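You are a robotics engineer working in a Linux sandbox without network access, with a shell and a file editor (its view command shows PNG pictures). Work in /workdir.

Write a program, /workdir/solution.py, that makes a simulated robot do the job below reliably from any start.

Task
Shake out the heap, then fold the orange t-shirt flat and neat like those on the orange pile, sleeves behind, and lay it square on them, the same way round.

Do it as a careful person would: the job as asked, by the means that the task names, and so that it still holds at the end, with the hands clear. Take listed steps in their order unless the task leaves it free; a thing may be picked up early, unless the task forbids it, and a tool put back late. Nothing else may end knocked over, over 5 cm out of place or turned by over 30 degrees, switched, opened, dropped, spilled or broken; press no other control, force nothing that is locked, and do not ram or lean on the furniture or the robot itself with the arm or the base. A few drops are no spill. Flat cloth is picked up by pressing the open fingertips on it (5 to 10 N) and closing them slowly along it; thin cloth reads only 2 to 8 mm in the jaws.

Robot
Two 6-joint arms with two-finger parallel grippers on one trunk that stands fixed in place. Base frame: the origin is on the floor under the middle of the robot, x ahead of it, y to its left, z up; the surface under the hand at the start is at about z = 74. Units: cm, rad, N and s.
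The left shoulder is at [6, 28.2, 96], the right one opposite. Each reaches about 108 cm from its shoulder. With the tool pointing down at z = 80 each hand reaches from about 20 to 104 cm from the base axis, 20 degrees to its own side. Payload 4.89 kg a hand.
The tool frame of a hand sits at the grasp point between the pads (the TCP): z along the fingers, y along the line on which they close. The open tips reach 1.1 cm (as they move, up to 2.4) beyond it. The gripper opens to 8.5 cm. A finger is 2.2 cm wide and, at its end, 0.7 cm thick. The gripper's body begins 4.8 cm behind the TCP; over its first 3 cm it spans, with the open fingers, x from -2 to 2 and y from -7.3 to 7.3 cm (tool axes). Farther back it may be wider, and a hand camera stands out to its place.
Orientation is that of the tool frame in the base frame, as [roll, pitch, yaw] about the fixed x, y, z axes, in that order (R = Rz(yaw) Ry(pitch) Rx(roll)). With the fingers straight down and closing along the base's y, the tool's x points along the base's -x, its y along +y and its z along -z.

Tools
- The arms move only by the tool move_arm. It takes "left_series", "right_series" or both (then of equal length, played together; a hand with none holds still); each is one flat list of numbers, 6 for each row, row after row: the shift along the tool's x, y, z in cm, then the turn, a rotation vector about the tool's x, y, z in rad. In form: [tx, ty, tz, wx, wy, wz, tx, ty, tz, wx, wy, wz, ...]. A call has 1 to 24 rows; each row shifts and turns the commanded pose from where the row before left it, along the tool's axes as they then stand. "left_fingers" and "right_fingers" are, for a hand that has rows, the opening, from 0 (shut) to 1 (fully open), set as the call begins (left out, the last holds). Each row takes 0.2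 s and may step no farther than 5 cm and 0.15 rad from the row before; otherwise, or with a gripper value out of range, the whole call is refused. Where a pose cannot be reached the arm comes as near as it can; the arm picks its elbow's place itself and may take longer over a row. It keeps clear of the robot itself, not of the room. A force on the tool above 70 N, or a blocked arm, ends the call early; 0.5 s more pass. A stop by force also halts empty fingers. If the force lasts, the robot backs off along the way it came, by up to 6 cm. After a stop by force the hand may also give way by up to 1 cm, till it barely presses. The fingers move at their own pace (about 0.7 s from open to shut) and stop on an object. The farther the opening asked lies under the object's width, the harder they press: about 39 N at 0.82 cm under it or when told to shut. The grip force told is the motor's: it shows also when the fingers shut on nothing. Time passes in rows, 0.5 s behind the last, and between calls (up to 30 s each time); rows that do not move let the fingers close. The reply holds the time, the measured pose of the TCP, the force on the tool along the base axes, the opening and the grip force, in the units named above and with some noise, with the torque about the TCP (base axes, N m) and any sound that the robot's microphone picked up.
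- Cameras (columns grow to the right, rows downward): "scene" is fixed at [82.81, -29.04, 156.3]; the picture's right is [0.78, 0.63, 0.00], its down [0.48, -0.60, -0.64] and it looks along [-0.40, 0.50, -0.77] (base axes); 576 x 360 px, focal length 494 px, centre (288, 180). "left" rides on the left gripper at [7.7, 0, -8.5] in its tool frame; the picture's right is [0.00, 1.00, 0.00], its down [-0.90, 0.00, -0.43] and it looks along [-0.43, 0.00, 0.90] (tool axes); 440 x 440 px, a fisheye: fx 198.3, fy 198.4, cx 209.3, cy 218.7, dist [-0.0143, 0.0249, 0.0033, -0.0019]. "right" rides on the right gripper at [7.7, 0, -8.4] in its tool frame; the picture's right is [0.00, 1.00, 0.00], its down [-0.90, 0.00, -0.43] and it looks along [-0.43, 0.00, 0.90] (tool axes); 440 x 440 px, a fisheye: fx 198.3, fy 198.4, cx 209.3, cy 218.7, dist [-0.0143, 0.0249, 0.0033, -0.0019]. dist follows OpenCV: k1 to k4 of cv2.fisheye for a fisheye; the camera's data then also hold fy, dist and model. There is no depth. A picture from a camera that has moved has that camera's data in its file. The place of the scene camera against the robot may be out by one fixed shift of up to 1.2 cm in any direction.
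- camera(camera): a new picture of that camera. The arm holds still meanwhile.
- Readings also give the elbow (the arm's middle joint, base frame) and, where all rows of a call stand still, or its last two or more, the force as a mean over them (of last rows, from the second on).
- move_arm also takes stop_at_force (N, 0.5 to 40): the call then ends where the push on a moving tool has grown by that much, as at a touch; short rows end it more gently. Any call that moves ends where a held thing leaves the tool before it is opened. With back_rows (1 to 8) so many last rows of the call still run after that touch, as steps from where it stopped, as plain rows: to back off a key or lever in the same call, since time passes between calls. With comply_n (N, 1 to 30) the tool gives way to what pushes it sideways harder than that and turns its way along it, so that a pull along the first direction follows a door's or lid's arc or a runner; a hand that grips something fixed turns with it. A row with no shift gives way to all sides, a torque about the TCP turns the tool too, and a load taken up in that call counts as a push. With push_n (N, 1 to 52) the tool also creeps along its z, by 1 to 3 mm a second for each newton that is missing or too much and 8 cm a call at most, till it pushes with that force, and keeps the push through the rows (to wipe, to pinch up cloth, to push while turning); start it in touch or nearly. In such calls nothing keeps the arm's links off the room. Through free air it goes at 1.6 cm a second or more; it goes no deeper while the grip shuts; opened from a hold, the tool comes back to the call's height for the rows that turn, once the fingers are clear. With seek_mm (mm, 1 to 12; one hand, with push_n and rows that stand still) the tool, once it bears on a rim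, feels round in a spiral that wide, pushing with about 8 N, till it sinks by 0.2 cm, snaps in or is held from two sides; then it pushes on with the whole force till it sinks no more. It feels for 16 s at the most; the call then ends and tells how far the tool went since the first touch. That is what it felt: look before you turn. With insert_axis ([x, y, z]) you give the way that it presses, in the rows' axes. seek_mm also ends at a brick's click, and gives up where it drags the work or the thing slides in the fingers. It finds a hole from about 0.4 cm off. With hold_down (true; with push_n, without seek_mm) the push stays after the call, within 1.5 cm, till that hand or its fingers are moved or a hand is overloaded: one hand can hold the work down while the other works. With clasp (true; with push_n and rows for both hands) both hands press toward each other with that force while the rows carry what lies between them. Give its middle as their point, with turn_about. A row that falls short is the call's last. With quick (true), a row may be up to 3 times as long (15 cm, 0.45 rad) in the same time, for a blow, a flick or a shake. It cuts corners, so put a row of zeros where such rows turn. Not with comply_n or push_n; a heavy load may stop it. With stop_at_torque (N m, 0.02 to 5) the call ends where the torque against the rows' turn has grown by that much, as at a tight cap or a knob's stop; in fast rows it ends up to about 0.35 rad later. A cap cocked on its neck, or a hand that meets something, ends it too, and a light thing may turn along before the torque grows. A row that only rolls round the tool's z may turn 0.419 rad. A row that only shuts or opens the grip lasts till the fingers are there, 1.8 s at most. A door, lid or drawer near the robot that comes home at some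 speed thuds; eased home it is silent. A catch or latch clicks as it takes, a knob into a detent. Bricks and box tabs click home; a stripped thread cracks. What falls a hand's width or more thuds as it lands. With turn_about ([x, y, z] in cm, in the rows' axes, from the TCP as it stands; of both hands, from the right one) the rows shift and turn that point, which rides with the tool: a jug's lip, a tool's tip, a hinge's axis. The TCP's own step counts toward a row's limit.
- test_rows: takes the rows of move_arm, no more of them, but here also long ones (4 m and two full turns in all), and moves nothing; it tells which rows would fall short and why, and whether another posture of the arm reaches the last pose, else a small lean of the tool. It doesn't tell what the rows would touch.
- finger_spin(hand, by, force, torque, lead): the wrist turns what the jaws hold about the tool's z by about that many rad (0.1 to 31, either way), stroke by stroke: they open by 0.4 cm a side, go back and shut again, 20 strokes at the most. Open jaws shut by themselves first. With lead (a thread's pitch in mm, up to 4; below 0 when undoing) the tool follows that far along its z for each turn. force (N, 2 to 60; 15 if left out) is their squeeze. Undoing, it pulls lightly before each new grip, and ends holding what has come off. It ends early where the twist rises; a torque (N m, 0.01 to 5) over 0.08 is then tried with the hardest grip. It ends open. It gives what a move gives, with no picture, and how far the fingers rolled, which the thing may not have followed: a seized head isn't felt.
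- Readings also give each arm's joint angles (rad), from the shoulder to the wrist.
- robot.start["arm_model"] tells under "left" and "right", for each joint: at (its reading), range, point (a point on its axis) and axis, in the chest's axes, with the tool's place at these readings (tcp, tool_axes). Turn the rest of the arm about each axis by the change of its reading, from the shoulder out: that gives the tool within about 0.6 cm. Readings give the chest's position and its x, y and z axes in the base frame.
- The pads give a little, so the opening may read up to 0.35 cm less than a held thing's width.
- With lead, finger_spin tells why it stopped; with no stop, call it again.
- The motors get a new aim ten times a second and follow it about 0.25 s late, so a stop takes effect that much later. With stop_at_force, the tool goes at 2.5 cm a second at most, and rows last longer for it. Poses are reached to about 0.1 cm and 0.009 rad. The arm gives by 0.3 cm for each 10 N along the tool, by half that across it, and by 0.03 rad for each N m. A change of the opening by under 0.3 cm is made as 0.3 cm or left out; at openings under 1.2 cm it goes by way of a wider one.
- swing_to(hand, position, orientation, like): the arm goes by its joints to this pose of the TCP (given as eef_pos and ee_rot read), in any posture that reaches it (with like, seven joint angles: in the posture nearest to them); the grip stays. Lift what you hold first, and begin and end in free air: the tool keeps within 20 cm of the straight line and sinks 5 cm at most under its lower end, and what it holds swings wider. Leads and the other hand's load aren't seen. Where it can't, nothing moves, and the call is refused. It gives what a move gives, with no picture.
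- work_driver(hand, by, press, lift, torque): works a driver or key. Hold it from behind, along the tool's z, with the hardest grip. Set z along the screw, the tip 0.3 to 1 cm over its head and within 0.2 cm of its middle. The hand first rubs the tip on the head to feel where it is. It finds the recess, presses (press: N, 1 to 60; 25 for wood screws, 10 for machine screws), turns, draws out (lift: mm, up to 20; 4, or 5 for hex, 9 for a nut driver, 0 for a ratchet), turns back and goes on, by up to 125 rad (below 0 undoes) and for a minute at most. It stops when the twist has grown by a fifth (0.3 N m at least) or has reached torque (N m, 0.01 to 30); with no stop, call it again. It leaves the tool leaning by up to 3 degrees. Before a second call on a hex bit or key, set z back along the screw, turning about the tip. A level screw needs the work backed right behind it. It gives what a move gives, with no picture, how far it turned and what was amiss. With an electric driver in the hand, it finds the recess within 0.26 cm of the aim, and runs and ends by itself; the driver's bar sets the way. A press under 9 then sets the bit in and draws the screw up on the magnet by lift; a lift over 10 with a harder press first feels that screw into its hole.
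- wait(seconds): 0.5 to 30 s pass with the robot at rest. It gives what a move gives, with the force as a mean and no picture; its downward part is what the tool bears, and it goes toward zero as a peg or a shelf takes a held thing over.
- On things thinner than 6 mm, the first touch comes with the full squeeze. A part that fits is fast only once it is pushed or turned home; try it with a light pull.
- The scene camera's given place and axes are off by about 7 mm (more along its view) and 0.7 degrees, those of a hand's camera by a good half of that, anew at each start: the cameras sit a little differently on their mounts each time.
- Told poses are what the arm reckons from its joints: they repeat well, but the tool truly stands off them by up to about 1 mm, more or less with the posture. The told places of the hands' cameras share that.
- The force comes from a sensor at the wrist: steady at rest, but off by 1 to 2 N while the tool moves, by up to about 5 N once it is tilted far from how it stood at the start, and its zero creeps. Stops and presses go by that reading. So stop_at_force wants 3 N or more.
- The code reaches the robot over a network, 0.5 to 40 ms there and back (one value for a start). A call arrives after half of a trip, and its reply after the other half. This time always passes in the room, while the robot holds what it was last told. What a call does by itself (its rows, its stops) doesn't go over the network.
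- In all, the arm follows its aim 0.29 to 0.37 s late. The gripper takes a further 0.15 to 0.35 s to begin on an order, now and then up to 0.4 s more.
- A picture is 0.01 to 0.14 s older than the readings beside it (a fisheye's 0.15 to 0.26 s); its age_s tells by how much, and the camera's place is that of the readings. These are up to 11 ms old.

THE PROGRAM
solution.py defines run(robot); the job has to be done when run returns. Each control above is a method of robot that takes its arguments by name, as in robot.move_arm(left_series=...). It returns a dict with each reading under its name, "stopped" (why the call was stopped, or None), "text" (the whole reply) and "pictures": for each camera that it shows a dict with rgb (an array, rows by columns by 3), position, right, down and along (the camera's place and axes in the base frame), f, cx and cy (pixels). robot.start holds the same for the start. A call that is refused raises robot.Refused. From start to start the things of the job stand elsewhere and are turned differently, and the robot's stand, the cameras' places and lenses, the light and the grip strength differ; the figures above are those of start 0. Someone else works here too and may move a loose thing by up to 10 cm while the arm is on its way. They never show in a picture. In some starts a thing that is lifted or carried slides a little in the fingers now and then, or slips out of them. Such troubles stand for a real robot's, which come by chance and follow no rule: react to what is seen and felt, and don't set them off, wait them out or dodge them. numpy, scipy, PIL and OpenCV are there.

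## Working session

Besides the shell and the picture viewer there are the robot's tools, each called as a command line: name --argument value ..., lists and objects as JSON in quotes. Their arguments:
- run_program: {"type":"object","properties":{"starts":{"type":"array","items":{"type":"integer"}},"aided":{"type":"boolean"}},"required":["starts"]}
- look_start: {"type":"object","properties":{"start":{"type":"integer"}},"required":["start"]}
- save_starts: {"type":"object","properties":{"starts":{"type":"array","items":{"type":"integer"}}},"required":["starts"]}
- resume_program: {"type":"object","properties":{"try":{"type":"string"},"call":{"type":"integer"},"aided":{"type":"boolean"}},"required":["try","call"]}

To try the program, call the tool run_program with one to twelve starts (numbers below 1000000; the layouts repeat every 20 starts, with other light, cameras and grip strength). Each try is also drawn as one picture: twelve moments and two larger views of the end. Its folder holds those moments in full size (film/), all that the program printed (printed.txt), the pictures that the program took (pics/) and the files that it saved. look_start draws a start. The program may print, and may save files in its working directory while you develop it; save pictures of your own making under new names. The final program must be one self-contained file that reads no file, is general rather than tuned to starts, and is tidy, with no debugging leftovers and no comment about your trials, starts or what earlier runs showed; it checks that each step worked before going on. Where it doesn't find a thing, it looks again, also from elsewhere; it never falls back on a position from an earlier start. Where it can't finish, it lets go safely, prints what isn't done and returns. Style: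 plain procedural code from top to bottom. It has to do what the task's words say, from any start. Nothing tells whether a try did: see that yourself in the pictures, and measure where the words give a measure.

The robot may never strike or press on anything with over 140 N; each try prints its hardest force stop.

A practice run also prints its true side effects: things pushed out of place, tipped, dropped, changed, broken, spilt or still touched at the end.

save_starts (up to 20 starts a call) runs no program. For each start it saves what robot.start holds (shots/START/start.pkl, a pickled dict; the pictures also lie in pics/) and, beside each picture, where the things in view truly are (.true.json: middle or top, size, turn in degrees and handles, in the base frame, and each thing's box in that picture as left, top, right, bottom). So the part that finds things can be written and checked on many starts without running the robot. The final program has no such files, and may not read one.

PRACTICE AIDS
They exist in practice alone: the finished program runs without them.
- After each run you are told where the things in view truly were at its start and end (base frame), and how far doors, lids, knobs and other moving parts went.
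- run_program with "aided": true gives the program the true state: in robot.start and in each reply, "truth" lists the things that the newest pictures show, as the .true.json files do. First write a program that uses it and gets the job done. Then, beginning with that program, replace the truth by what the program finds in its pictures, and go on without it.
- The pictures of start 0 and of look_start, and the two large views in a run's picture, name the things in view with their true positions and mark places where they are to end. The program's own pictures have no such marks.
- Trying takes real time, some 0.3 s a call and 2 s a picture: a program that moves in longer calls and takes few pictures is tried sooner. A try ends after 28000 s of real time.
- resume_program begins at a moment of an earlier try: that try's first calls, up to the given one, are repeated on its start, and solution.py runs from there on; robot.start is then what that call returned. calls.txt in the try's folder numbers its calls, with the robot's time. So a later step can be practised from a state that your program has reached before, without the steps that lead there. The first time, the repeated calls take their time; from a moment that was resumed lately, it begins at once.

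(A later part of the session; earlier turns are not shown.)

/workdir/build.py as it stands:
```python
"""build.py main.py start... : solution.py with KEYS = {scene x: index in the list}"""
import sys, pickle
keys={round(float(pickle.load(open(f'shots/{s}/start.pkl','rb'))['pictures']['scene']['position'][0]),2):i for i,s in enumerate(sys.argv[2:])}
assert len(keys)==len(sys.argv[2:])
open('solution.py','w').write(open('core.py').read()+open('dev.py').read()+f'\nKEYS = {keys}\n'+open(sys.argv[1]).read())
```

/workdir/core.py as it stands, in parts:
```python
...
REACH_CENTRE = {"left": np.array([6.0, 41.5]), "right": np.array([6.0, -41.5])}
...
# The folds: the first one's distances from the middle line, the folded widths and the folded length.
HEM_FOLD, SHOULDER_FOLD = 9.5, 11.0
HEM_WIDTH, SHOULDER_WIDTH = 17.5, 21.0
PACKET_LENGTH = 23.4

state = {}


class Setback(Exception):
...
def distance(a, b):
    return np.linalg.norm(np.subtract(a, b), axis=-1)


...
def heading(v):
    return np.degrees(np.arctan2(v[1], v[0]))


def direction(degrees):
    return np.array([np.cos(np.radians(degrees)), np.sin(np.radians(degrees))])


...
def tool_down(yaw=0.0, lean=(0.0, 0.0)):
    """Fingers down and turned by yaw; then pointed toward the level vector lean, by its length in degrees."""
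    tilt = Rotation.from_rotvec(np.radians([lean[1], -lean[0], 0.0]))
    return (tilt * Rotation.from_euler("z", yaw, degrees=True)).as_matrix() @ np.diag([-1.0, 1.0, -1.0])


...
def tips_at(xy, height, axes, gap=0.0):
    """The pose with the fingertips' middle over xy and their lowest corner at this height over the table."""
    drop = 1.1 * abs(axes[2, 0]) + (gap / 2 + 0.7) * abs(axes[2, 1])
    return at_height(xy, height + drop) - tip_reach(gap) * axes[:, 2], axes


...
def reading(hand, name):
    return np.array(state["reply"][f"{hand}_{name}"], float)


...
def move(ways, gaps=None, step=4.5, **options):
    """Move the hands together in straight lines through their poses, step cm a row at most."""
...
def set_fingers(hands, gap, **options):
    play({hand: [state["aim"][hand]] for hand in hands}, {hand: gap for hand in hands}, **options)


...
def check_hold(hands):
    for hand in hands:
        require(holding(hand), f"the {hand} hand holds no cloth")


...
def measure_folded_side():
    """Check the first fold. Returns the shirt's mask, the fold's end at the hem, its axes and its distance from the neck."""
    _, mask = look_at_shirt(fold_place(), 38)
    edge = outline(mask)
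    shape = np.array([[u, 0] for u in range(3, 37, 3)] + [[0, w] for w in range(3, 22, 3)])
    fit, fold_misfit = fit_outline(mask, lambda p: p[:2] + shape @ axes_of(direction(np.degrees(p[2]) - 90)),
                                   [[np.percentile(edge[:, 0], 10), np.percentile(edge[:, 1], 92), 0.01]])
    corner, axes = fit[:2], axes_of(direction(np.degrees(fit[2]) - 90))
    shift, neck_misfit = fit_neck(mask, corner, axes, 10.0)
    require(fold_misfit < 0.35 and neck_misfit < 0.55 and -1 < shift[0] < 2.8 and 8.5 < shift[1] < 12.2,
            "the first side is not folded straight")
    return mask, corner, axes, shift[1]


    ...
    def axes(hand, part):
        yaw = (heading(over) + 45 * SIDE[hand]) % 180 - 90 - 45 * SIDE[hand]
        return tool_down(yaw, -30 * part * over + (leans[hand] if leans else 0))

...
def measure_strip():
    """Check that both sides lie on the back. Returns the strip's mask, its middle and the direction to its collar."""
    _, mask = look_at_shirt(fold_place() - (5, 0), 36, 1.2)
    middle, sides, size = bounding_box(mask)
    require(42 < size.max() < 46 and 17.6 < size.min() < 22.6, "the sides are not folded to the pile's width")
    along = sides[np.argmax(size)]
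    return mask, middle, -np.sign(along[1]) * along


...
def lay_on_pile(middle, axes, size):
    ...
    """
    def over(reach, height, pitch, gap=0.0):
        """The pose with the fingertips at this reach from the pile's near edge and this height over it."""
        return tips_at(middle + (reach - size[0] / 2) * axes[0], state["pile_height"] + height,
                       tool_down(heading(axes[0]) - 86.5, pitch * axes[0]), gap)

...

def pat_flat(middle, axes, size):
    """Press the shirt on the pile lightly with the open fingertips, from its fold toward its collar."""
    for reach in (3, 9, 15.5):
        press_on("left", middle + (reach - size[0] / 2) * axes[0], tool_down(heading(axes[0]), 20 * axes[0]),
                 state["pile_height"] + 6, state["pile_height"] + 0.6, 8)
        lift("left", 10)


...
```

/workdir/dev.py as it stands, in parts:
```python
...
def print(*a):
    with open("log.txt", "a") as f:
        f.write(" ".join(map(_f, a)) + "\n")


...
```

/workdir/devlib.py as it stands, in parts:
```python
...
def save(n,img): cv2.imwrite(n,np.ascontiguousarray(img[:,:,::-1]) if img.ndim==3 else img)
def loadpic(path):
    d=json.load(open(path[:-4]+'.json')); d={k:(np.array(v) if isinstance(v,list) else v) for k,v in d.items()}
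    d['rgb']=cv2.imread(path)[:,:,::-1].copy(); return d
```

```bash
cd /workdir && python3 top.py runs/038_start22 runs/041_start22
```

```text
038_start22 pile [85.8, 42.0] -87.0 top 3.8 u 0.3 0.0 v 1.0 1.0 neck 10.4 -0.8 open 0.27
041_start22 pile [85.8, 42.0] -87.0 top 3.6 u -0.9 -0.7 v 1.7 1.0 neck 9.7 -2.8 open 0.28
```

View /workdir/viz/z.png

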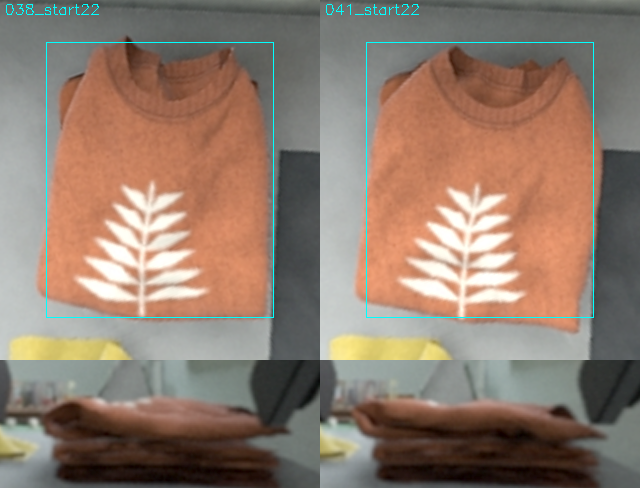

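```bash
cd /workdir && python3 - <<'E'
import glob,numpy as np,cv2
from devlib import *
ims=[]
for d in ('runs/037_start69','runs/037_start67','runs/037_start60'):
    L=[loadpic(f) for f in sorted(glob.glob(d+'/pics/*_left.png'))]
    L=[p for p in L if p['along'][0]>0.6 and p['position'][2]<116]
    ims.append(L[0]['rgb'])
R=loadpic(sorted(glob.glob('runs/039_start22/pics/*_right.png'))[0])
save('viz/z.png',(255*(np.hstack(ims)/255)**0.7).astype(np.uint8))
E
```

```text
(no output)
```

View /workdir/viz/z.png

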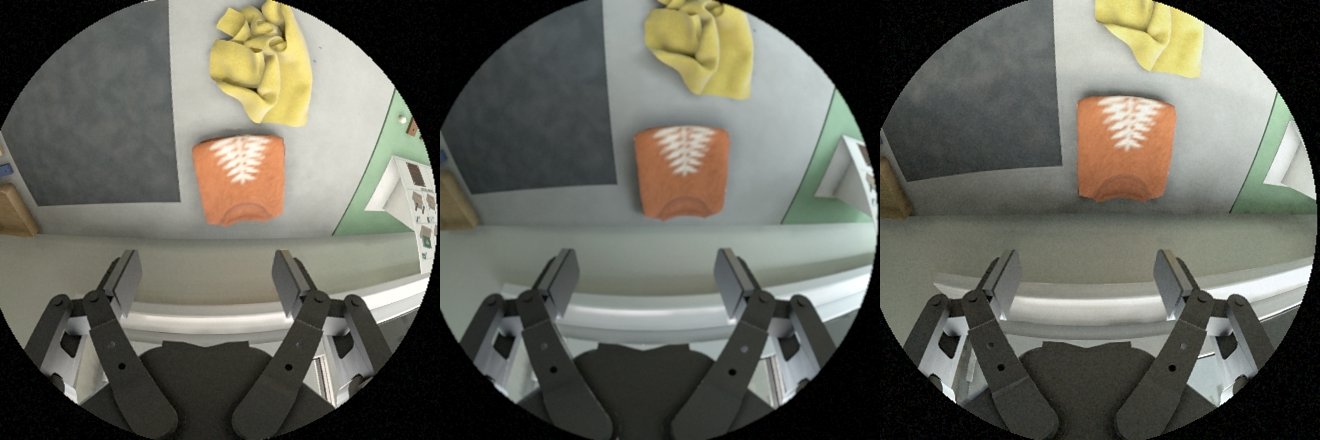

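```bash
cd /workdir && python3 - <<'E'
s=open('core.py').read()
def rep(a,b):
    global s
    assert s.count(a)==1,(a,s.count(a))
    s=s.replace(a,b)
rep('HEM_FOLD, SHOULDER_FOLD = 9.5, 11.0','HEM_FOLD, SHOULDER_FOLD = 9.9, 10.5')
rep('HEM_WIDTH, SHOULDER_WIDTH = 17.5, 21.0','HEM_WIDTH, SHOULDER_WIDTH = 18.2, 19.6')
rep('8.5 < shift[1] < 12.2','8.2 < shift[1] < 11.6')
rep('17.6 < size.min() < 22.6','17.4 < size.min() < 21.8')
i=s.index('    def over(reach, height, pitch, gap=0.0):'); j=s.index('def pat_flat')
s=s[:i]+'''    near, along = middle - size[0] / 2 * axes[0], direction(heading(axes[0]) + 3)

    def over(reach, height, pitch, gap=0.0):
        """The pose with the fingertips at this reach from the pile's near edge and this height over it."""
        xy = near + reach * along
        pitch = max(pitch, 2 * (distance(xy, REACH_CENTRE["left"]) - 94) + 0.8 * height)
        return tips_at(xy, state["pile_height"] + height, tool_down(heading(along) - 90, pitch * along), gap)

    end = np.clip(END + 4.0 * (reading("left", "finger_gap") - 0.8), END - 0.8, END + 1.0)
    move({"left": [over(2, 24.3, PITCH[0]), over(21, 21, PITCH[1])]}, step=3)
    check_hold(["left"])
    move({"left": [over(20.5, 16.3, PITCH[2]), over(end / 2 + 11, 10.3, PITCH[3]), over(end + 2.7, 4.8, PITCH[4]),
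                   over(end - 0.7, 1.1, 60, 4.2), over(end, 0.8, 62, 4.2)]}, step=2.5)
    check_hold(["left"])
    set_fingers(["left"], 4.2)
    move({"left": [over(-3, 1.1, 62, 4.2), over(-6, 12, 35)]}, step=3.5)


'''+s[j:]
rep('state = {}\n','END, PITCH = 6.0, (18, 25, 38, 49, 60)\nstate = {}\n')
open('core.py','w').write(s)
E
cat > m8.py <<'E'
VARIANTS = [[dict(END=6.4, PITCH=(0, 10, 10, 20, 45)), dict(END=6.0, PITCH=(18, 25, 38, 49, 60))]]
TIME_LIMIT = 200.0
SWALLOW = True
E
python3 - <<'E'
import sys; sys.path.insert(0,'/workdir')
import numpy as np, core as C, kin
for c,a in (((93.3,43.9),10),((91.7,44.3),5),((89.6,36.8),-12),((85.9,42.7),0),((89.7,33.8),12),((82.7,49.6),4)):
    al=C.direction(a+3); near=np.array(c)-11.0*C.direction(a); q=None; es=[]
    for reach,h,p in ((-10,28,0),(2,24.3,0),(21,21,10),(20.5,16.3,10),(14,10.3,20),(9,4.8,45),(5,1.1,60)):
        xy=near+reach*al; p=max(p,2*(C.distance(xy,C.REACH_CENTRE['left'])-94)+0.8*h)
        P,R=C.tips_at(xy,4.2+h,C.tool_down(a+3-90,p*al)); q,e=kin.ik('left',P,R,q); es.append((round(p),round(e,2),round(q[2],2)))
    print(c,es)
E
python3 build.py m8.py 0 40 1 41 2 42 6 46 8 48 9 49
```

```text
(93.3, 43.9) [(0, np.float64(0.0), np.float64(1.24)), (0, np.float64(0.0), np.float64(0.82)), (23, np.float64(0.0), np.float64(0.37)), (18, np.float64(0.0), np.float64(0.33)), (20, np.float64(0.0), np.float64(0.98)), (45, np.float64(0.0), np.float64(1.55)), (60, np.float64(0.0), np.float64(1.71))]
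(91.7, 44.3) [(0, np.float64(0.0), np.float64(1.31)), (0, np.float64(0.0), np.float64(0.91)), (20, np.float64(0.0), np.float64(0.4)), (15, np.float64(0.0), np.float64(0.35)), (20, np.float64(0.0), np.float64(1.06)), (45, np.float64(0.0), np.float64(1.61)), (60, np.float64(0.0), np.float64(1.78))]
(89.6, 36.8) [(0, np.float64(0.0), np.float64(1.37)), (0, np.float64(0.0), np.float64(1.0)), (16, np.float64(0.0), np.float64(0.4)), (12, np.float64(0.0), np.float64(0.35)), (20, np.float64(0.0), np.float64(1.14)), (45, np.float64(0.0), np.float64(1.68)), (60, np.float64(0.0), np.float64(1.85))]
(85.9, 42.7) [(0, np.float64(0.0), np.float64(1.49)), (0, np.float64(0.0), np.float64(1.17)), (10, np.float64(0.0), np.float64(0.48)), (10, np.float64(0.0), np.float64(0.65)), (20, np.float64(0.0), np.float64(1.31)), (45, np.float64(0.0), np.float64(1.81)), (60, np.float64(0.0), np.float64(1.96))]
(89.7, 33.8) [(0, np.float64(0.0), np.float64(1.31)), (0, np.float64(0.0), np.float64(0.97)), (15, np.float64(0.0), np.float64(0.36)), (11, np.float64(0.0), np.float64(0.32)), (20, np.float64(0.0), np.float64(1.12)), (45, np.float64(0.0), np.float64(1.63)), (60, np.float64(0.0), np.float64(1.76))]
(82.7, 49.6) [(0, np.float64(0.0), np.float64(1.57)), (0, np.float64(0.0), np.float64(1.27)), (10, np.float64(0.0), np.float64(0.7)), (10, np.float64(0.0), np.float64(0.84)), (20, np.float64(0.0), np.float64(1.42)), (45, np.float64(0.0), np.float64(1.9)), (60, np.float64(0.0), np.float64(2.05))]
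```

run_program --starts '[0,40,1,41,2,42,6,46,8,48,9,49]' --aided true

```text
start 0: the program ran to its end; ended at 214 s after 123 calls; force stops 0; side effects: none; picture: runs/042_start0/film.png
truly, at the start (base frame, cm): orange t-shirt middle [54.8, 1.5, 77.6], its own corners (two of the hem, then the upper outer ends) [[48.8, 1.3, 74.4], [54.5, 1.8, 74.3], [58.2, -7.8, 74.3], [50.5, 8.6, 74.3]], the middle of its top edge [63.2, 0.1, 74.4], 19% lying open; clamp board middle [58.5, -33.5, 76.9], turned -90.0 degrees; blue clamp bar middle [74.7, -33.5, 74.7], turned -90.0 degrees; black knob nut middle [63.0, -52.7, 74.8], turned 90.0 degrees; yellow napkin middle [57.4, 45.8, 76.1], its own corners [[53.3, 51.2, 74.0], [49.5, 39.9, 75.0], [55.0, 38.0, 74.1], [69.3, 56.1, 74.1]], 26% lying open; round blue block middle [55.0, -53.5, 74.8], turned 90.0 degrees; black knob nut middle [69.5, -52.7, 74.8], turned 90.0 degrees; shallow wooden tray middle [89.2, -34.4, 76.2], turned -94.0 degrees; folded orange t-shirt middle [85.9, 42.6, 77.1], turned -90.0 degrees
truly, at the end (base frame, cm): orange t-shirt middle [84.6, 43.1, 79.7], its own corners (two of the hem, then the upper outer ends) [[94.4, 47.2, 78.9], [90.9, 41.6, 78.3], [85.9, 45.7, 79.7], [89.1, 39.4, 80.8]], the middle of its top edge [96.3, 41.6, 78.3], 27% lying open; yellow napkin middle [57.4, 45.8, 76.1], its own corners [[53.3, 51.2, 74.0], [49.5, 39.8, 75.0], [55.0, 38.0, 74.1], [69.3, 56.1, 74.1]], 26% lying open; folded orange t-shirt middle [85.9, 42.6, 77.1], turned -90.0 degrees; folded orange t-shirt middle [86.9, 42.9, 75.0], turned -93.0 degrees; blue clamp bar middle [74.7, -33.5, 74.7], turned -90.0 degrees

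start 40: the program ran to its end; ended at 42 s after 29 calls; force stops 0; side effects: none; picture: runs/042_start40/film.png
truly, at the start (base frame, cm): orange t-shirt middle [54.8, 1.5, 77.6], its own corners (two of the hem, then the upper outer ends) [[48.8, 1.3, 74.4], [54.5, 1.8, 74.3], [58.2, -7.8, 74.3], [50.5, 8.6, 74.3]], the middle of its top edge [63.2, 0.1, 74.4], 19% lying open; clamp board middle [58.5, -33.5, 76.9], turned -90.0 degrees; yellow napkin middle [57.4, 45.8, 76.1], its own corners [[53.3, 51.2, 74.0], [49.5, 39.9, 75.0], [55.0, 38.0, 74.1], [69.3, 56.1, 74.1]], 26% lying open; blue clamp bar middle [74.7, -33.5, 74.7], turned -90.0 degrees
truly, at the end (base frame, cm): orange t-shirt middle [51.1, 6.1, 75.9], its own corners (two of the hem, then the upper outer ends) [[38.9, 8.7, 74.1], [51.9, 6.5, 74.4], [73.0, 3.9, 74.3], [28.9, 10.4, 74.7]], the middle of its top edge [51.4, 7.9, 74.6], 34% lying open; yellow napkin middle [57.4, 45.8, 76.1], its own corners [[53.3, 51.2, 74.0], [49.5, 39.9, 75.0], [55.0, 38.0, 74.1], [69.3, 56.1, 74.1]], 26% lying open; blue clamp bar middle [74.7, -33.5, 74.7], turned -90.0 degrees; clamp board middle [58.5, -33.5, 76.9], turned -90.0 degrees

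start 1: the program ran to its end; ended at 206 s after 124 calls; force stops 0; side effects: none; picture: runs/042_start1/film.png
truly, at the start (base frame, cm): orange t-shirt middle [59.8, -8.5, 77.6], its own corners (two of the hem, then the upper outer ends) [[53.8, -8.7, 74.4], [59.5, -8.1, 74.3], [63.3, -17.8, 74.3], [55.5, -1.4, 74.3]], the middle of its top edge [68.2, -9.9, 74.4], 19% lying open; clamp board middle [63.5, -43.5, 76.9], turned -90.0 degrees; blue clamp bar middle [79.7, -43.5, 74.7], turned -90.0 degrees; round blue block middle [60.0, -63.5, 74.8], turned 90.0 degrees; black knob nut middle [68.0, -62.7, 74.8], turned 90.0 degrees; yellow napkin middle [62.4, 35.8, 76.1], its own corners [[58.3, 41.2, 74.0], [54.5, 29.9, 75.0], [60.0, 28.0, 74.1], [74.3, 46.1, 74.1]], 26% lying open; black knob nut middle [74.5, -62.7, 74.8], turned 90.0 degrees
truly, at the end (base frame, cm): orange t-shirt middle [87.6, 33.5, 79.7], its own corners (two of the hem, then the upper outer ends) [[93.3, 39.2, 78.3], [95.8, 32.9, 78.7], [87.2, 36.4, 78.9], [92.2, 30.5, 80.8]], the middle of its top edge [99.5, 36.3, 78.3], 27% lying open; yellow napkin middle [62.3, 35.9, 76.0], its own corners [[58.3, 41.2, 74.0], [54.5, 29.9, 75.0], [60.0, 28.0, 74.1], [74.3, 46.1, 74.1]], 26% lying open; folded orange t-shirt middle [89.7, 33.8, 77.1], turned -78.0 degrees; folded orange t-shirt middle [90.8, 35.0, 75.0], turned -81.0 degrees

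start 41: the program ran to its end; ended at 215 s after 125 calls; force stops 0; side effects: none; picture: runs/042_start41/film.png
truly, at the start (base frame, cm): orange t-shirt middle [59.8, -8.5, 77.6], its own corners (two of the hem, then the upper outer ends) [[53.8, -8.7, 74.4], [59.5, -8.1, 74.3], [63.3, -17.8, 74.3], [55.5, -1.4, 74.3]], the middle of its top edge [68.2, -9.9, 74.4], 19% lying open; clamp board middle [63.5, -43.5, 76.9], turned -90.0 degrees; yellow napkin middle [62.4, 35.8, 76.1], its own corners [[58.3, 41.2, 74.0], [54.5, 29.9, 75.0], [60.0, 28.0, 74.1], [74.3, 46.1, 74.1]], 26% lying open; blue clamp bar middle [79.7, -43.5, 74.7], turned -90.0 degrees; round blue block middle [60.0, -63.5, 74.8], turned 90.0 degrees; black knob nut middle [68.0, -62.7, 74.8], turned 90.0 degrees
truly, at the end (base frame, cm): orange t-shirt middle [89.7, 33.6, 79.8], its own corners (two of the hem, then the upper outer ends) [[98.0, 37.5, 80.0], [97.5, 33.2, 78.3], [88.9, 35.3, 80.1], [94.2, 30.6, 80.0]], the middle of its top edge [101.5, 34.9, 78.5], 26% lying open; yellow napkin middle [62.3, 35.9, 76.0], its own corners [[58.3, 41.2, 74.1], [54.5, 29.9, 74.9], [60.0, 28.0, 74.1], [74.3, 46.1, 74.1]], 26% lying open; folded orange t-shirt middle [89.7, 33.8, 77.1], turned -78.0 degrees; folded orange t-shirt middle [90.8, 35.0, 75.0], turned -81.0 degrees

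start 2: the program ran to its end; ended at 219 s after 124 calls; force stops 0; side effects: none; picture: runs/042_start2/film.png
truly, at the start (base frame, cm): orange t-shirt middle [54.8, 1.5, 77.6], its own corners (two of the hem, then the upper outer ends) [[48.8, 1.3, 74.4], [54.5, 1.8, 74.3], [58.2, -7.8, 74.3], [50.5, 8.6, 74.3]], the middle of its top edge [63.2, 0.1, 74.4], 19% lying open; yellow napkin middle [57.4, 45.8, 76.1], its own corners [[53.3, 51.2, 74.0], [49.5, 39.9, 75.0], [55.0, 38.0, 74.1], [69.3, 56.1, 74.1]], 26% lying open; clamp board middle [58.5, -33.5, 76.9], turned -90.0 degrees; blue clamp bar middle [74.7, -33.5, 74.7], turned -90.0 degrees
truly, at the end (base frame, cm): orange t-shirt middle [84.9, 41.2, 79.7], its own corners (two of the hem, then the upper outer ends) [[94.6, 46.4, 79.0], [91.6, 39.8, 78.3], [84.8, 44.2, 79.7], [88.9, 37.1, 80.6]], the middle of its top edge [97.1, 41.0, 78.3], 27% lying open; yellow napkin middle [57.4, 45.9, 76.0], its own corners [[53.3, 51.2, 74.0], [49.5, 39.8, 75.0], [55.0, 38.0, 74.1], [69.3, 56.1, 74.1]], 26% lying open; folded orange t-shirt middle [85.8, 42.0, 77.1], turned -87.0 degrees; folded orange t-shirt middle [87.0, 42.6, 75.0], turned -89.0 degrees; blue clamp bar middle [74.7, -33.5, 74.7], turned -90.0 degrees

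start 42: the program ran to its end; ended at 208 s after 123 calls; force stops 0; side effects: none; picture: runs/042_start42/film.png
truly, at the start (base frame, cm): orange t-shirt middle [54.8, 1.5, 77.6], its own corners (two of the hem, then the upper outer ends) [[48.8, 1.3, 74.4], [54.5, 1.8, 74.3], [58.2, -7.8, 74.3], [50.5, 8.6, 74.3]], the middle of its top edge [63.2, 0.1, 74.4], 19% lying open; clamp board middle [58.5, -33.5, 76.9], turned -90.0 degrees; yellow napkin middle [57.4, 45.8, 76.1], its own corners [[53.3, 51.2, 74.0], [49.5, 39.9, 75.0], [55.0, 38.0, 74.1], [69.3, 56.1, 74.1]], 26% lying open; blue clamp bar middle [74.7, -33.5, 74.7], turned -90.0 degrees
truly, at the end (base frame, cm): orange t-shirt middle [83.5, 42.2, 79.6], its own corners (two of the hem, then the upper outer ends) [[93.9, 46.7, 78.8], [91.8, 39.0, 78.5], [83.7, 45.3, 79.8], [86.4, 38.0, 79.9]], the middle of its top edge [95.0, 41.8, 79.3], 26% lying open; yellow napkin middle [57.4, 45.8, 76.0], its own corners [[53.3, 51.2, 74.0], [49.5, 39.9, 75.0], [55.0, 38.0, 74.1], [69.3, 56.1, 74.1]], 26% lying open; folded orange t-shirt middle [85.8, 42.0, 77.1], turned -87.0 degrees; folded orange t-shirt middle [87.0, 42.6, 75.0], turned -89.0 degrees; blue clamp bar middle [74.7, -33.5, 74.7], turned -90.0 degrees

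start 6: the program ran to its end; ended at 208 s after 124 calls; force stops 0; side effects: none; picture: runs/042_start6/film.png
truly, at the start (base frame, cm): orange t-shirt middle [54.8, -3.5, 77.6], its own corners (two of the hem, then the upper outer ends) [[48.8, -3.7, 74.4], [54.5, -3.2, 74.3], [58.2, -12.8, 74.3], [50.5, 3.6, 74.3]], the middle of its top edge [63.2, -4.9, 74.4], 19% lying open; blue clamp bar middle [74.7, -38.5, 74.7], turned -90.0 degrees; clamp board middle [58.5, -38.5, 76.9], turned -90.0 degrees; black knob nut middle [69.5, -57.7, 74.8], turned 90.0 degrees; black knob nut middle [63.0, -57.7, 74.8], turned 90.0 degrees; shallow wooden tray middle [90.5, -37.2, 76.2], turned -88.0 degrees; round blue block middle [55.0, -58.5, 74.8], turned 90.0 degrees; yellow napkin middle [57.4, 40.8, 76.1], its own corners [[53.3, 46.2, 74.0], [49.5, 34.9, 75.0], [55.0, 33.0, 74.1], [69.3, 51.1, 74.1]], 26% lying open; folded orange t-shirt middle [85.2, 38.3, 77.1], turned -90.0 degrees
truly, at the end (base frame, cm): orange t-shirt middle [83.6, 39.3, 79.7], its own corners (two of the hem, then the upper outer ends) [[92.2, 42.2, 78.3], [90.9, 36.7, 78.6], [83.8, 42.4, 79.3], [88.2, 35.4, 80.6]], the middle of its top edge [95.7, 38.8, 78.3], 27% lying open; yellow napkin middle [57.4, 40.8, 76.1], its own corners [[53.3, 46.2, 74.0], [49.5, 34.9, 75.0], [55.0, 33.0, 74.1], [69.3, 51.1, 74.1]], 26% lying open; folded orange t-shirt middle [85.2, 38.3, 77.1], turned -90.0 degrees; folded orange t-shirt middle [86.2, 38.6, 75.0], turned -93.0 degrees

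start 46: the program ran to its end; ended at 207 s after 126 calls; force stops 0; side effects: none; picture: runs/042_start46/film.png
truly, at the start (base frame, cm): orange t-shirt middle [54.8, -3.5, 77.6], its own corners (two of the hem, then the upper outer ends) [[48.8, -3.7, 74.4], [54.5, -3.2, 74.3], [58.2, -12.8, 74.3], [50.5, 3.6, 74.3]], the middle of its top edge [63.2, -4.9, 74.4], 19% lying open; yellow napkin middle [57.4, 40.8, 76.1], its own corners [[53.3, 46.2, 74.0], [49.5, 34.9, 75.0], [55.0, 33.0, 74.1], [69.3, 51.1, 74.1]], 26% lying open; clamp board middle [58.5, -38.5, 76.9], turned -90.0 degrees; blue clamp bar middle [74.7, -38.5, 74.7], turned -90.0 degrees; folded orange t-shirt middle [85.2, 38.3, 77.1], turned -90.0 degrees
truly, at the end (base frame, cm): orange t-shirt middle [83.8, 39.4, 79.7], its own corners (two of the hem, then the upper outer ends) [[92.2, 42.9, 78.3], [92.3, 37.7, 79.0], [83.5, 42.1, 79.1], [88.4, 36.2, 80.6]], the middle of its top edge [96.8, 39.3, 78.3], 29% lying open; yellow napkin middle [57.4, 40.8, 76.1], its own corners [[53.3, 46.2, 74.0], [49.5, 34.9, 75.0], [55.0, 33.0, 74.1], [69.3, 51.1, 74.1]], 26% lying open; folded orange t-shirt middle [85.2, 38.3, 77.1], turned -90.0 degrees; folded orange t-shirt middle [86.2, 38.6, 75.0], turned -93.0 degrees

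start 8: the program ran to its end; ended at 219 s after 124 calls; force stops 0; side effects: none; picture: runs/042_start8/film.png
truly, at the start (base frame, cm): orange t-shirt middle [54.8, 6.5, 77.6], its own corners (two of the hem, then the upper outer ends) [[48.8, 6.3, 74.4], [54.5, 6.8, 74.3], [58.2, -2.8, 74.3], [50.5, 13.6, 74.3]], the middle of its top edge [63.2, 5.1, 74.4], 19% lying open; clamp board middle [58.5, -28.5, 76.9], turned -90.0 degrees; yellow napkin middle [57.4, 50.8, 76.1], its own corners [[53.3, 56.2, 74.0], [49.5, 44.9, 75.0], [55.0, 43.0, 74.1], [69.3, 61.1, 74.1]], 26% lying open; folded orange t-shirt middle [84.0, 48.8, 77.1], turned -83.0 degrees; folded orange t-shirt middle [85.2, 49.7, 75.0], turned -86.0 degrees; blue clamp bar middle [74.7, -28.5, 74.7], turned -90.0 degrees; round blue block middle [55.0, -48.5, 74.8], turned 90.0 degrees; black knob nut middle [63.0, -47.7, 74.8], turned 90.0 degrees
truly, at the end (base frame, cm): orange t-shirt middle [81.5, 48.3, 79.6], its own corners (two of the hem, then the upper outer ends) [[90.2, 51.9, 78.3], [89.4, 46.0, 78.3], [81.5, 50.2, 79.2], [86.4, 43.7, 80.7]], the middle of its top edge [93.1, 50.0, 78.3], 27% lying open; yellow napkin middle [57.4, 50.8, 76.1], its own corners [[53.3, 56.2, 74.0], [49.5, 44.9, 75.0], [55.0, 43.0, 74.1], [69.3, 61.1, 74.1]], 26% lying open; folded orange t-shirt middle [84.0, 48.8, 77.1], turned -83.0 degrees; folded orange t-shirt middle [85.2, 49.7, 75.0], turned -86.0 degrees

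start 48: the program ran to its end; ended at 211 s after 124 calls; force stops 0; side effects: none; picture: runs/042_start48/film.png
truly, at the start (base frame, cm): orange t-shirt middle [54.8, 6.5, 77.6], its own corners (two of the hem, then the upper outer ends) [[48.8, 6.3, 74.4], [54.5, 6.8, 74.3], [58.2, -2.8, 74.3], [50.5, 13.6, 74.3]], the middle of its top edge [63.2, 5.1, 74.4], 19% lying open; yellow napkin middle [57.4, 50.8, 76.1], its own corners [[53.3, 56.2, 74.0], [49.5, 44.9, 75.0], [55.0, 43.0, 74.1], [69.3, 61.1, 74.1]], 26% lying open; folded orange t-shirt middle [84.0, 48.8, 77.1], turned -83.0 degrees; folded orange t-shirt middle [85.2, 49.7, 75.0], turned -86.0 degrees; clamp board middle [58.5, -28.5, 76.9], turned -90.0 degrees; blue clamp bar middle [74.7, -28.5, 74.7], turned -90.0 degrees
truly, at the end (base frame, cm): orange t-shirt middle [83.0, 48.6, 79.9], its own corners (two of the hem, then the upper outer ends) [[90.5, 53.5, 78.8], [91.4, 48.0, 80.8], [82.0, 50.7, 78.7], [86.7, 44.8, 80.6]], the middle of its top edge [95.1, 47.2, 79.1], 25% lying open; yellow napkin middle [57.4, 50.8, 76.1], its own corners [[53.3, 56.2, 74.0], [49.5, 44.9, 75.0], [55.0, 43.0, 74.1], [69.3, 61.1, 74.1]], 26% lying open; folded orange t-shirt middle [84.0, 48.8, 77.1], turned -83.0 degrees; folded orange t-shirt middle [85.2, 49.7, 75.0], turned -86.0 degrees

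start 9: the program ran to its end; ended at 264 s after 153 calls; force stops 0; side effects: none; picture: runs/042_start9/film.png
truly, at the start (base frame, cm): orange t-shirt middle [64.8, 1.5, 77.6], its own corners (two of the hem, then the upper outer ends) [[58.8, 1.3, 74.4], [64.5, 1.8, 74.3], [68.2, -7.8, 74.3], [60.5, 8.6, 74.3]], the middle of its top edge [73.2, 0.1, 74.4], 19% lying open; yellow napkin middle [67.4, 45.8, 76.1], its own corners [[63.3, 51.2, 74.0], [59.5, 39.9, 75.0], [65.0, 38.0, 74.1], [79.3, 56.1, 74.1]], 26% lying open; folded orange t-shirt middle [93.3, 43.9, 77.1], turned -80.0 degrees; folded orange t-shirt middle [94.4, 45.1, 75.0], turned -83.0 degrees; clamp board middle [68.5, -33.5, 76.9], turned -90.0 degrees
truly, at the end (base frame, cm): orange t-shirt middle [91.1, 44.1, 79.7], its own corners (two of the hem, then the upper outer ends) [[96.6, 47.8, 78.7], [98.9, 42.2, 78.3], [90.2, 46.7, 79.4], [95.8, 39.7, 80.6]], the middle of its top edge [102.9, 46.2, 78.6], 27% lying open; yellow napkin middle [67.4, 45.9, 76.0], its own corners [[63.3, 51.2, 74.1], [59.5, 39.9, 75.0], [65.0, 38.0, 74.1], [79.3, 56.1, 74.1]], 26% lying open; folded orange t-shirt middle [93.3, 43.9, 77.1], turned -80.0 degrees; folded orange t-shirt middle [94.4, 45.1, 75.0], turned -83.0 degrees; corner post middle [50.0, 82.6, 80.8], turned -90.0 degrees

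start 49: the program ran to its end; ended at 219 s after 126 calls; force stops 0; side effects: none; picture: runs/042_start49/film.png
truly, at the start (base frame, cm): orange t-shirt middle [64.8, 1.5, 77.6], its own corners (two of the hem, then the upper outer ends) [[58.8, 1.3, 74.4], [64.5, 1.9, 74.3], [68.2, -7.8, 74.3], [60.5, 8.6, 74.3]], the middle of its top edge [73.2, 0.1, 74.4], 19% lying open; clamp board middle [68.5, -33.5, 76.9], turned -90.0 degrees; blue clamp bar middle [84.7, -33.5, 74.7], turned -90.0 degrees; black knob nut middle [73.0, -52.7, 74.8], turned 90.0 degrees; round blue block middle [65.0, -53.5, 74.8], turned 90.0 degrees; black knob nut middle [79.5, -52.7, 74.8], turned 90.0 degrees; shallow wooden tray middle [99.4, -36.3, 76.2], turned -92.0 degrees; yellow napkin middle [67.4, 45.8, 76.1], its own corners [[63.3, 51.2, 74.0], [59.5, 39.9, 75.0], [65.0, 38.0, 74.1], [79.3, 56.1, 74.1]], 26% lying open
truly, at the end (base frame, cm): orange t-shirt middle [91.6, 44.0, 79.7], its own corners (two of the hem, then the upper outer ends) [[99.9, 48.1, 78.6], [99.5, 40.8, 78.3], [92.6, 47.3, 79.5], [96.5, 41.7, 79.9]], the middle of its top edge [103.6, 46.4, 79.0], 28% lying open; yellow napkin middle [67.4, 45.8, 76.1], its own corners [[63.3, 51.2, 74.0], [59.5, 39.9, 75.0], [65.0, 38.0, 74.1], [79.3, 56.1, 74.1]], 26% lying open; folded orange t-shirt middle [93.3, 44.0, 77.1], turned -80.0 degrees; folded orange t-shirt middle [94.4, 45.2, 75.0], turned -83.0 degrees; corner post middle [50.0, 82.6, 80.8], turned -90.0 degrees
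```

```bash
cd /workdir && R="runs/042_start0 runs/042_start1 runs/042_start2 runs/042_start6 runs/042_start8 runs/042_start9 runs/042_start4?"; python3 summ.py $R | cut -c1-12,40-400; python3 land.py $R; python3 fin.py $R >/dev/null; python3 res2.py $R
```

```text
042_start0 E c H+ H+ 0.11 n(0.67,-0.08|0.13) 0.13 n(1.39,9.40|0.19) S1  s 25.49 [31.71 34.37] S2 [43.75 19.25] 0.11 PK 21.87 9.30 . . ON 7.20 [2.00 0.50] [-11.38 -9.62] [12.62 10.12] The shirt lies folded on the pile.
042_start1 E c H+ H+ 0.14 n(-0.14,0.43|0.20) 0.17 n(0.96,10.11|0.28) S1  s 25.23 [31.52 34.22] S2 [43.50 19.75] 0.14 PK 21.39 9.78 . . ON 6.60 [1.16 0.35] [-11.55 -11.00] [12.16 10.27] The shirt lies folded on the pile.
042_start2 E c H+ H+ 0.12 n(0.21,-0.02|0.21) 0.15 n(0.77,10.38|0.25) S1  s 24.76 [31.64 33.43] S2 [43.50 19.25] 0.17 PK 21.74 9.40 . . . . ON 6.60 [2.49 -0.59] [-10.66 -11.09] [12.34 9.07] The shirt lies folded on the pile.
042_start6 E c H+ H+ 0.15 n(-0.97,0.26|0.15) 0.14 n(0.95,9.98|0.18) S1  s 24.28 [31.57 34.35] S2 [19.40 43.51] 0.13 PK 21.59 9.45 . . ON 7.40 [2.00 1.00] [-11.50 -9.50] [12.50 10.75] The shirt lies folded on the pile.
042_start8 E c H+ H+ 0.12 n(-0.25,0.05|0.15) 0.13 n(0.93,9.23|0.18) S1  s 23.81 [31.80 33.17] S2 [43.25 19.25] 0.18 PK 20.97 9.45 . . ON 7.20 [0.38 0.81] [-12.20 -10.60] [11.52 9.92] The shirt lies folded on the pile.
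042_start9 E c H+ H+ 0.16 n(-1.75,0.18|0.26) c H+ 0.08 n(-0.84,-0.37|0.09) 0.12 n(0.09,8.69|0.13) S1  s 24.20 [31.19 32.71] S2 [19.25 42.50] 0.20 PK 21.14 9.28 . . ON 6.20 [1.93 1.40] [-11.49 -9.60] [12.23 10.17] The shirt lies folded on the pile.
042_start40 6 c (move_pair, stretch) (stopped in row 1 (left hand): the held thing left the tool; the commanded pose is now the measured one)] << (row 1 (left hand): the held thing left the tool>>
     draw_in shaken out, folded or laid on the pile.
042_start41 6 c H+ H+ 0.10 n(0.21,-0.17|0.14) 0.23 n(0.58,9.71|0.21) S1  s 23.34 [31.10 33.38] S2 [43.05 19.43] 0.10 PK 21.39 9.40 . . ON!! 7.00 [3.96 0.46] <<the shirt does not lie square on the pile>>
     The shi
042_start42 6 c H+ H+ 0.16 n(-0.44,0.01|0.17) 0.14 n(1.35,9.54|0.21) S1  s 24.71 [31.62 34.13] S2 [43.75 19.25] 0.21 PK 21.26 9.79 . . ON!! 7.60 [-0.37 0.96] <<the shirt does not lie square on the pile>>
     The shi
042_start46 6 c H+ H+ 0.15 n(0.73,0.66|0.17) 0.13 n(1.36,10.12|0.19) S1  s 25.47 [32.09 34.67] S2 [44.31 19.75] 0.10 PK 21.90 9.68 . . ON 7.80 [2.25 0.50] [-11.25 -10.38] [14.25 11.12] The shirt lies folded on the pile.
042_start48 6 c H+ H+ 0.09 n(-0.30,0.14|0.17) 0.11 n(1.04,10.24|0.25) S1  s 24.58 [32.42 34.49] S2 [43.75 19.75] 0.21 PK 22.31 9.68 . . ON 7.80 [3.59 -0.64] [-10.83 -11.23] [13.89 9.80] The shirt lies folded on the pile.
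042_start49 6 c H+ H+ 0.13 n(-0.24,0.54|0.19) 0.08 n(-0.00,9.71|0.14) S1  s 24.23 [31.23 33.93] S2 [19.45 42.30] 0.15 PK 21.02 9.30 . . ON 6.80 [2.31 0.74] [-11.65 -11.00] [13.29 9.96] The shirt lies folded on the pile.
042_0 #1 pk 21.9 gap 0.85 meas [-0.5 -0.2] size [21.5, 18.0] ax -0.0| top 3.9 near 0.9 far -1.7 v 0.6 -0.8 neck 10.4 -1.0 | off [2.0, 0.5] True
042_1 #1 pk 21.4 gap 0.77 meas [-1.4 -0.4] size [21.53, 18.4] ax -0.5| top 3.6 near 0.2 far 0.2 v -0.4 0.4 neck 10.1 0.4 | off [1.16, 0.35] True
042_2 #1 pk 21.7 gap 0.83 meas [-0.5 -0.8] size [21.12, 18.13] ax -0.1| top 3.9 near 2.1 far 1.0 v -0.9 -1.2 neck 11.2 -1.6 | off [2.49, -0.59] True
042_6 #1 pk 21.6 gap 0.79 meas [-0.5  0.2] size [21.75, 18.25] ax -0.0| top 3.8 near 1.0 far -0.7 v 0.9 0.5 neck 10.5 0.5 | off [2.0, 1.0] True
042_8 #1 pk 21.0 gap 0.87 meas [-0.8 -0.4] size [21.74, 18.36] ax -0.1| top 3.7 near -0.2 far -3.6 v 0.1 -0.5 neck 9.2 0.1 | off [0.38, 0.81] True
042_9 #1 pk 21.1 gap 0.91 meas [-0.4 -0.5] size [21.75, 18.46] ax -0.8| top 4.0 near -0.2 far -0.0 v 1.0 0.5 neck 9.9 0.6 | off [1.93, 1.4] True
042_41#1 pk 21.4 gap 0.78 meas [-0.1 -0.8] size [21.73, 18.62] ax 0.1| top 4.1 near 2.8 far 0.8 v -0.3 -1.3 neck 11.8 -1.4 | off [3.96, 0.46] False
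042_42#1 pk 21.3 gap 0.83 meas [-0.2 -0.4] size [21.58, 18.42] ax 0.4| top 4.0 near -0.0 far -2.6 v 1.0 -0.2 neck 9.2 -0.7 | off [-0.37, 0.96] False
042_46#1 pk 21.9 gap 0.75 meas [-0.7  0.3] size [21.75, 18.5] ax -0.0| top 3.6 near 1.0 far 1.8 v 0.3 -0.3 neck 11.6 1.0 | off [2.25, 0.5] True
042_48#1 pk 22.3 gap 0.61 meas [-0.5 -0.6] size [21.33, 18.38] ax -0.1| top 4.4 near 2.3 far 0.0 v -0.5 -0.3 neck 10.8 -2.9 | off [3.59, -0.64] True
042_49#1 pk 21.0 gap 0.76 meas [-1.  -0.3] size [21.6, 18.66] ax -2.0| top 3.7 near 0.5 far -0.3 v -0.0 -0.8 neck 10.6 0.6 | off [2.31, 0.74] True
```

View /workdir/viz/z.png

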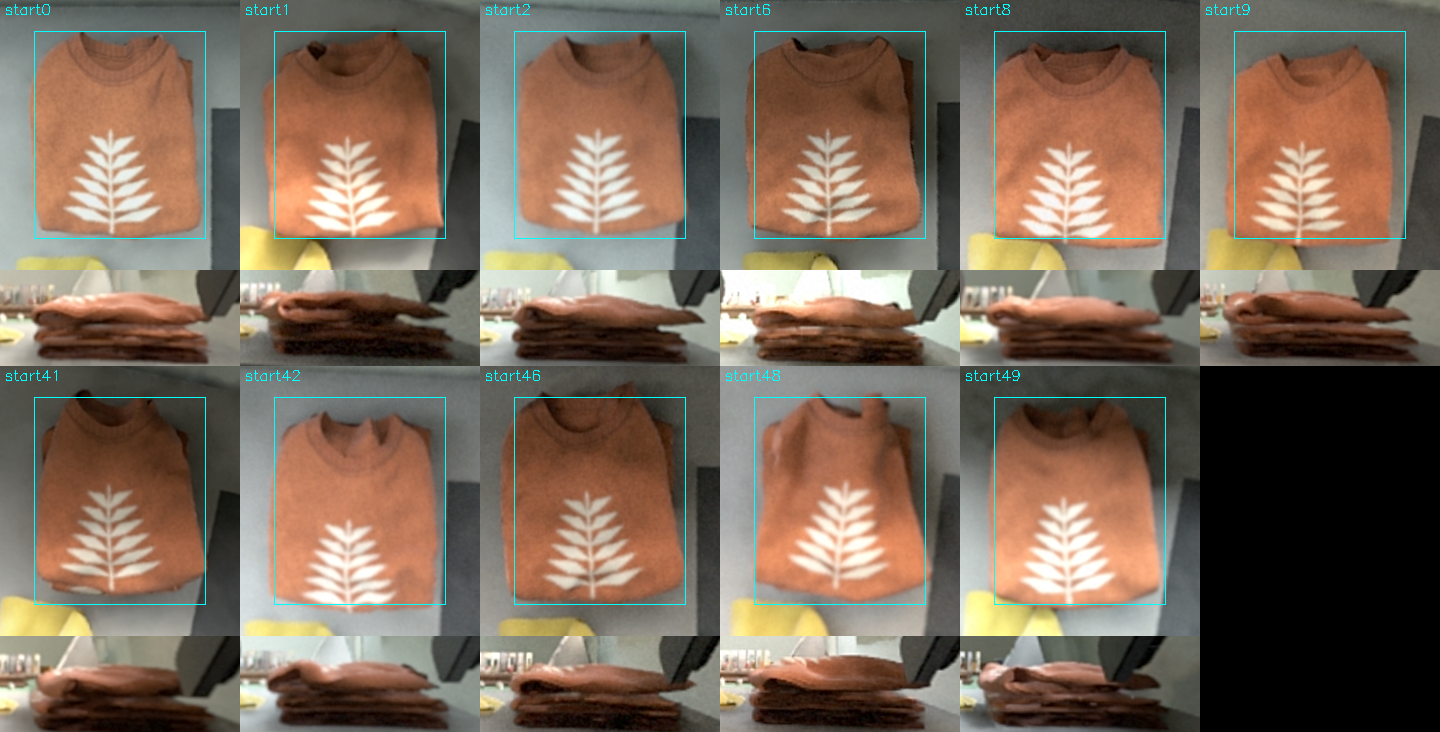

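```bash
cd /workdir; cat res0.py; python3 res0.py runs/037_start65 runs/037_start61 runs/037_start71; python3 -c "
from PIL import Image; print(Image.open('viz/q.png').size)"
```

```text
"""top view of every look over the work place (left camera), small"""
import sys, glob, cv2, numpy as np
from devlib import *
rows=[]; N=10
for d in sys.argv[1:]:
    ims=[]
    for f in sorted(glob.glob(d+'/pics/*_left.png'))[2:]:
        p=loadpic(f)
        if p['along'][2]>-0.85: continue
        yc=p['position'][1]-13
        im=cv2.resize(ortho(p,74.8,26,91,yc-32,yc+33,0.18),(190,190),interpolation=cv2.INTER_AREA)
        im=(255*(im/255.)**0.8).astype(np.uint8)
        cv2.putText(im,(d.split('_')[-1]+' ' if not ims else '')+f.split('/')[-1][:3],(4,12),0,0.45,(0,255,255),1); ims.append(im)
    while len(ims)%N: ims.append(np.zeros_like(ims[0]))
    rows+=[np.hstack(ims[i:i+N]) for i in range(0,len(ims),N)]
save('viz/q.png',np.vstack(rows))
(1900, 1710)
```

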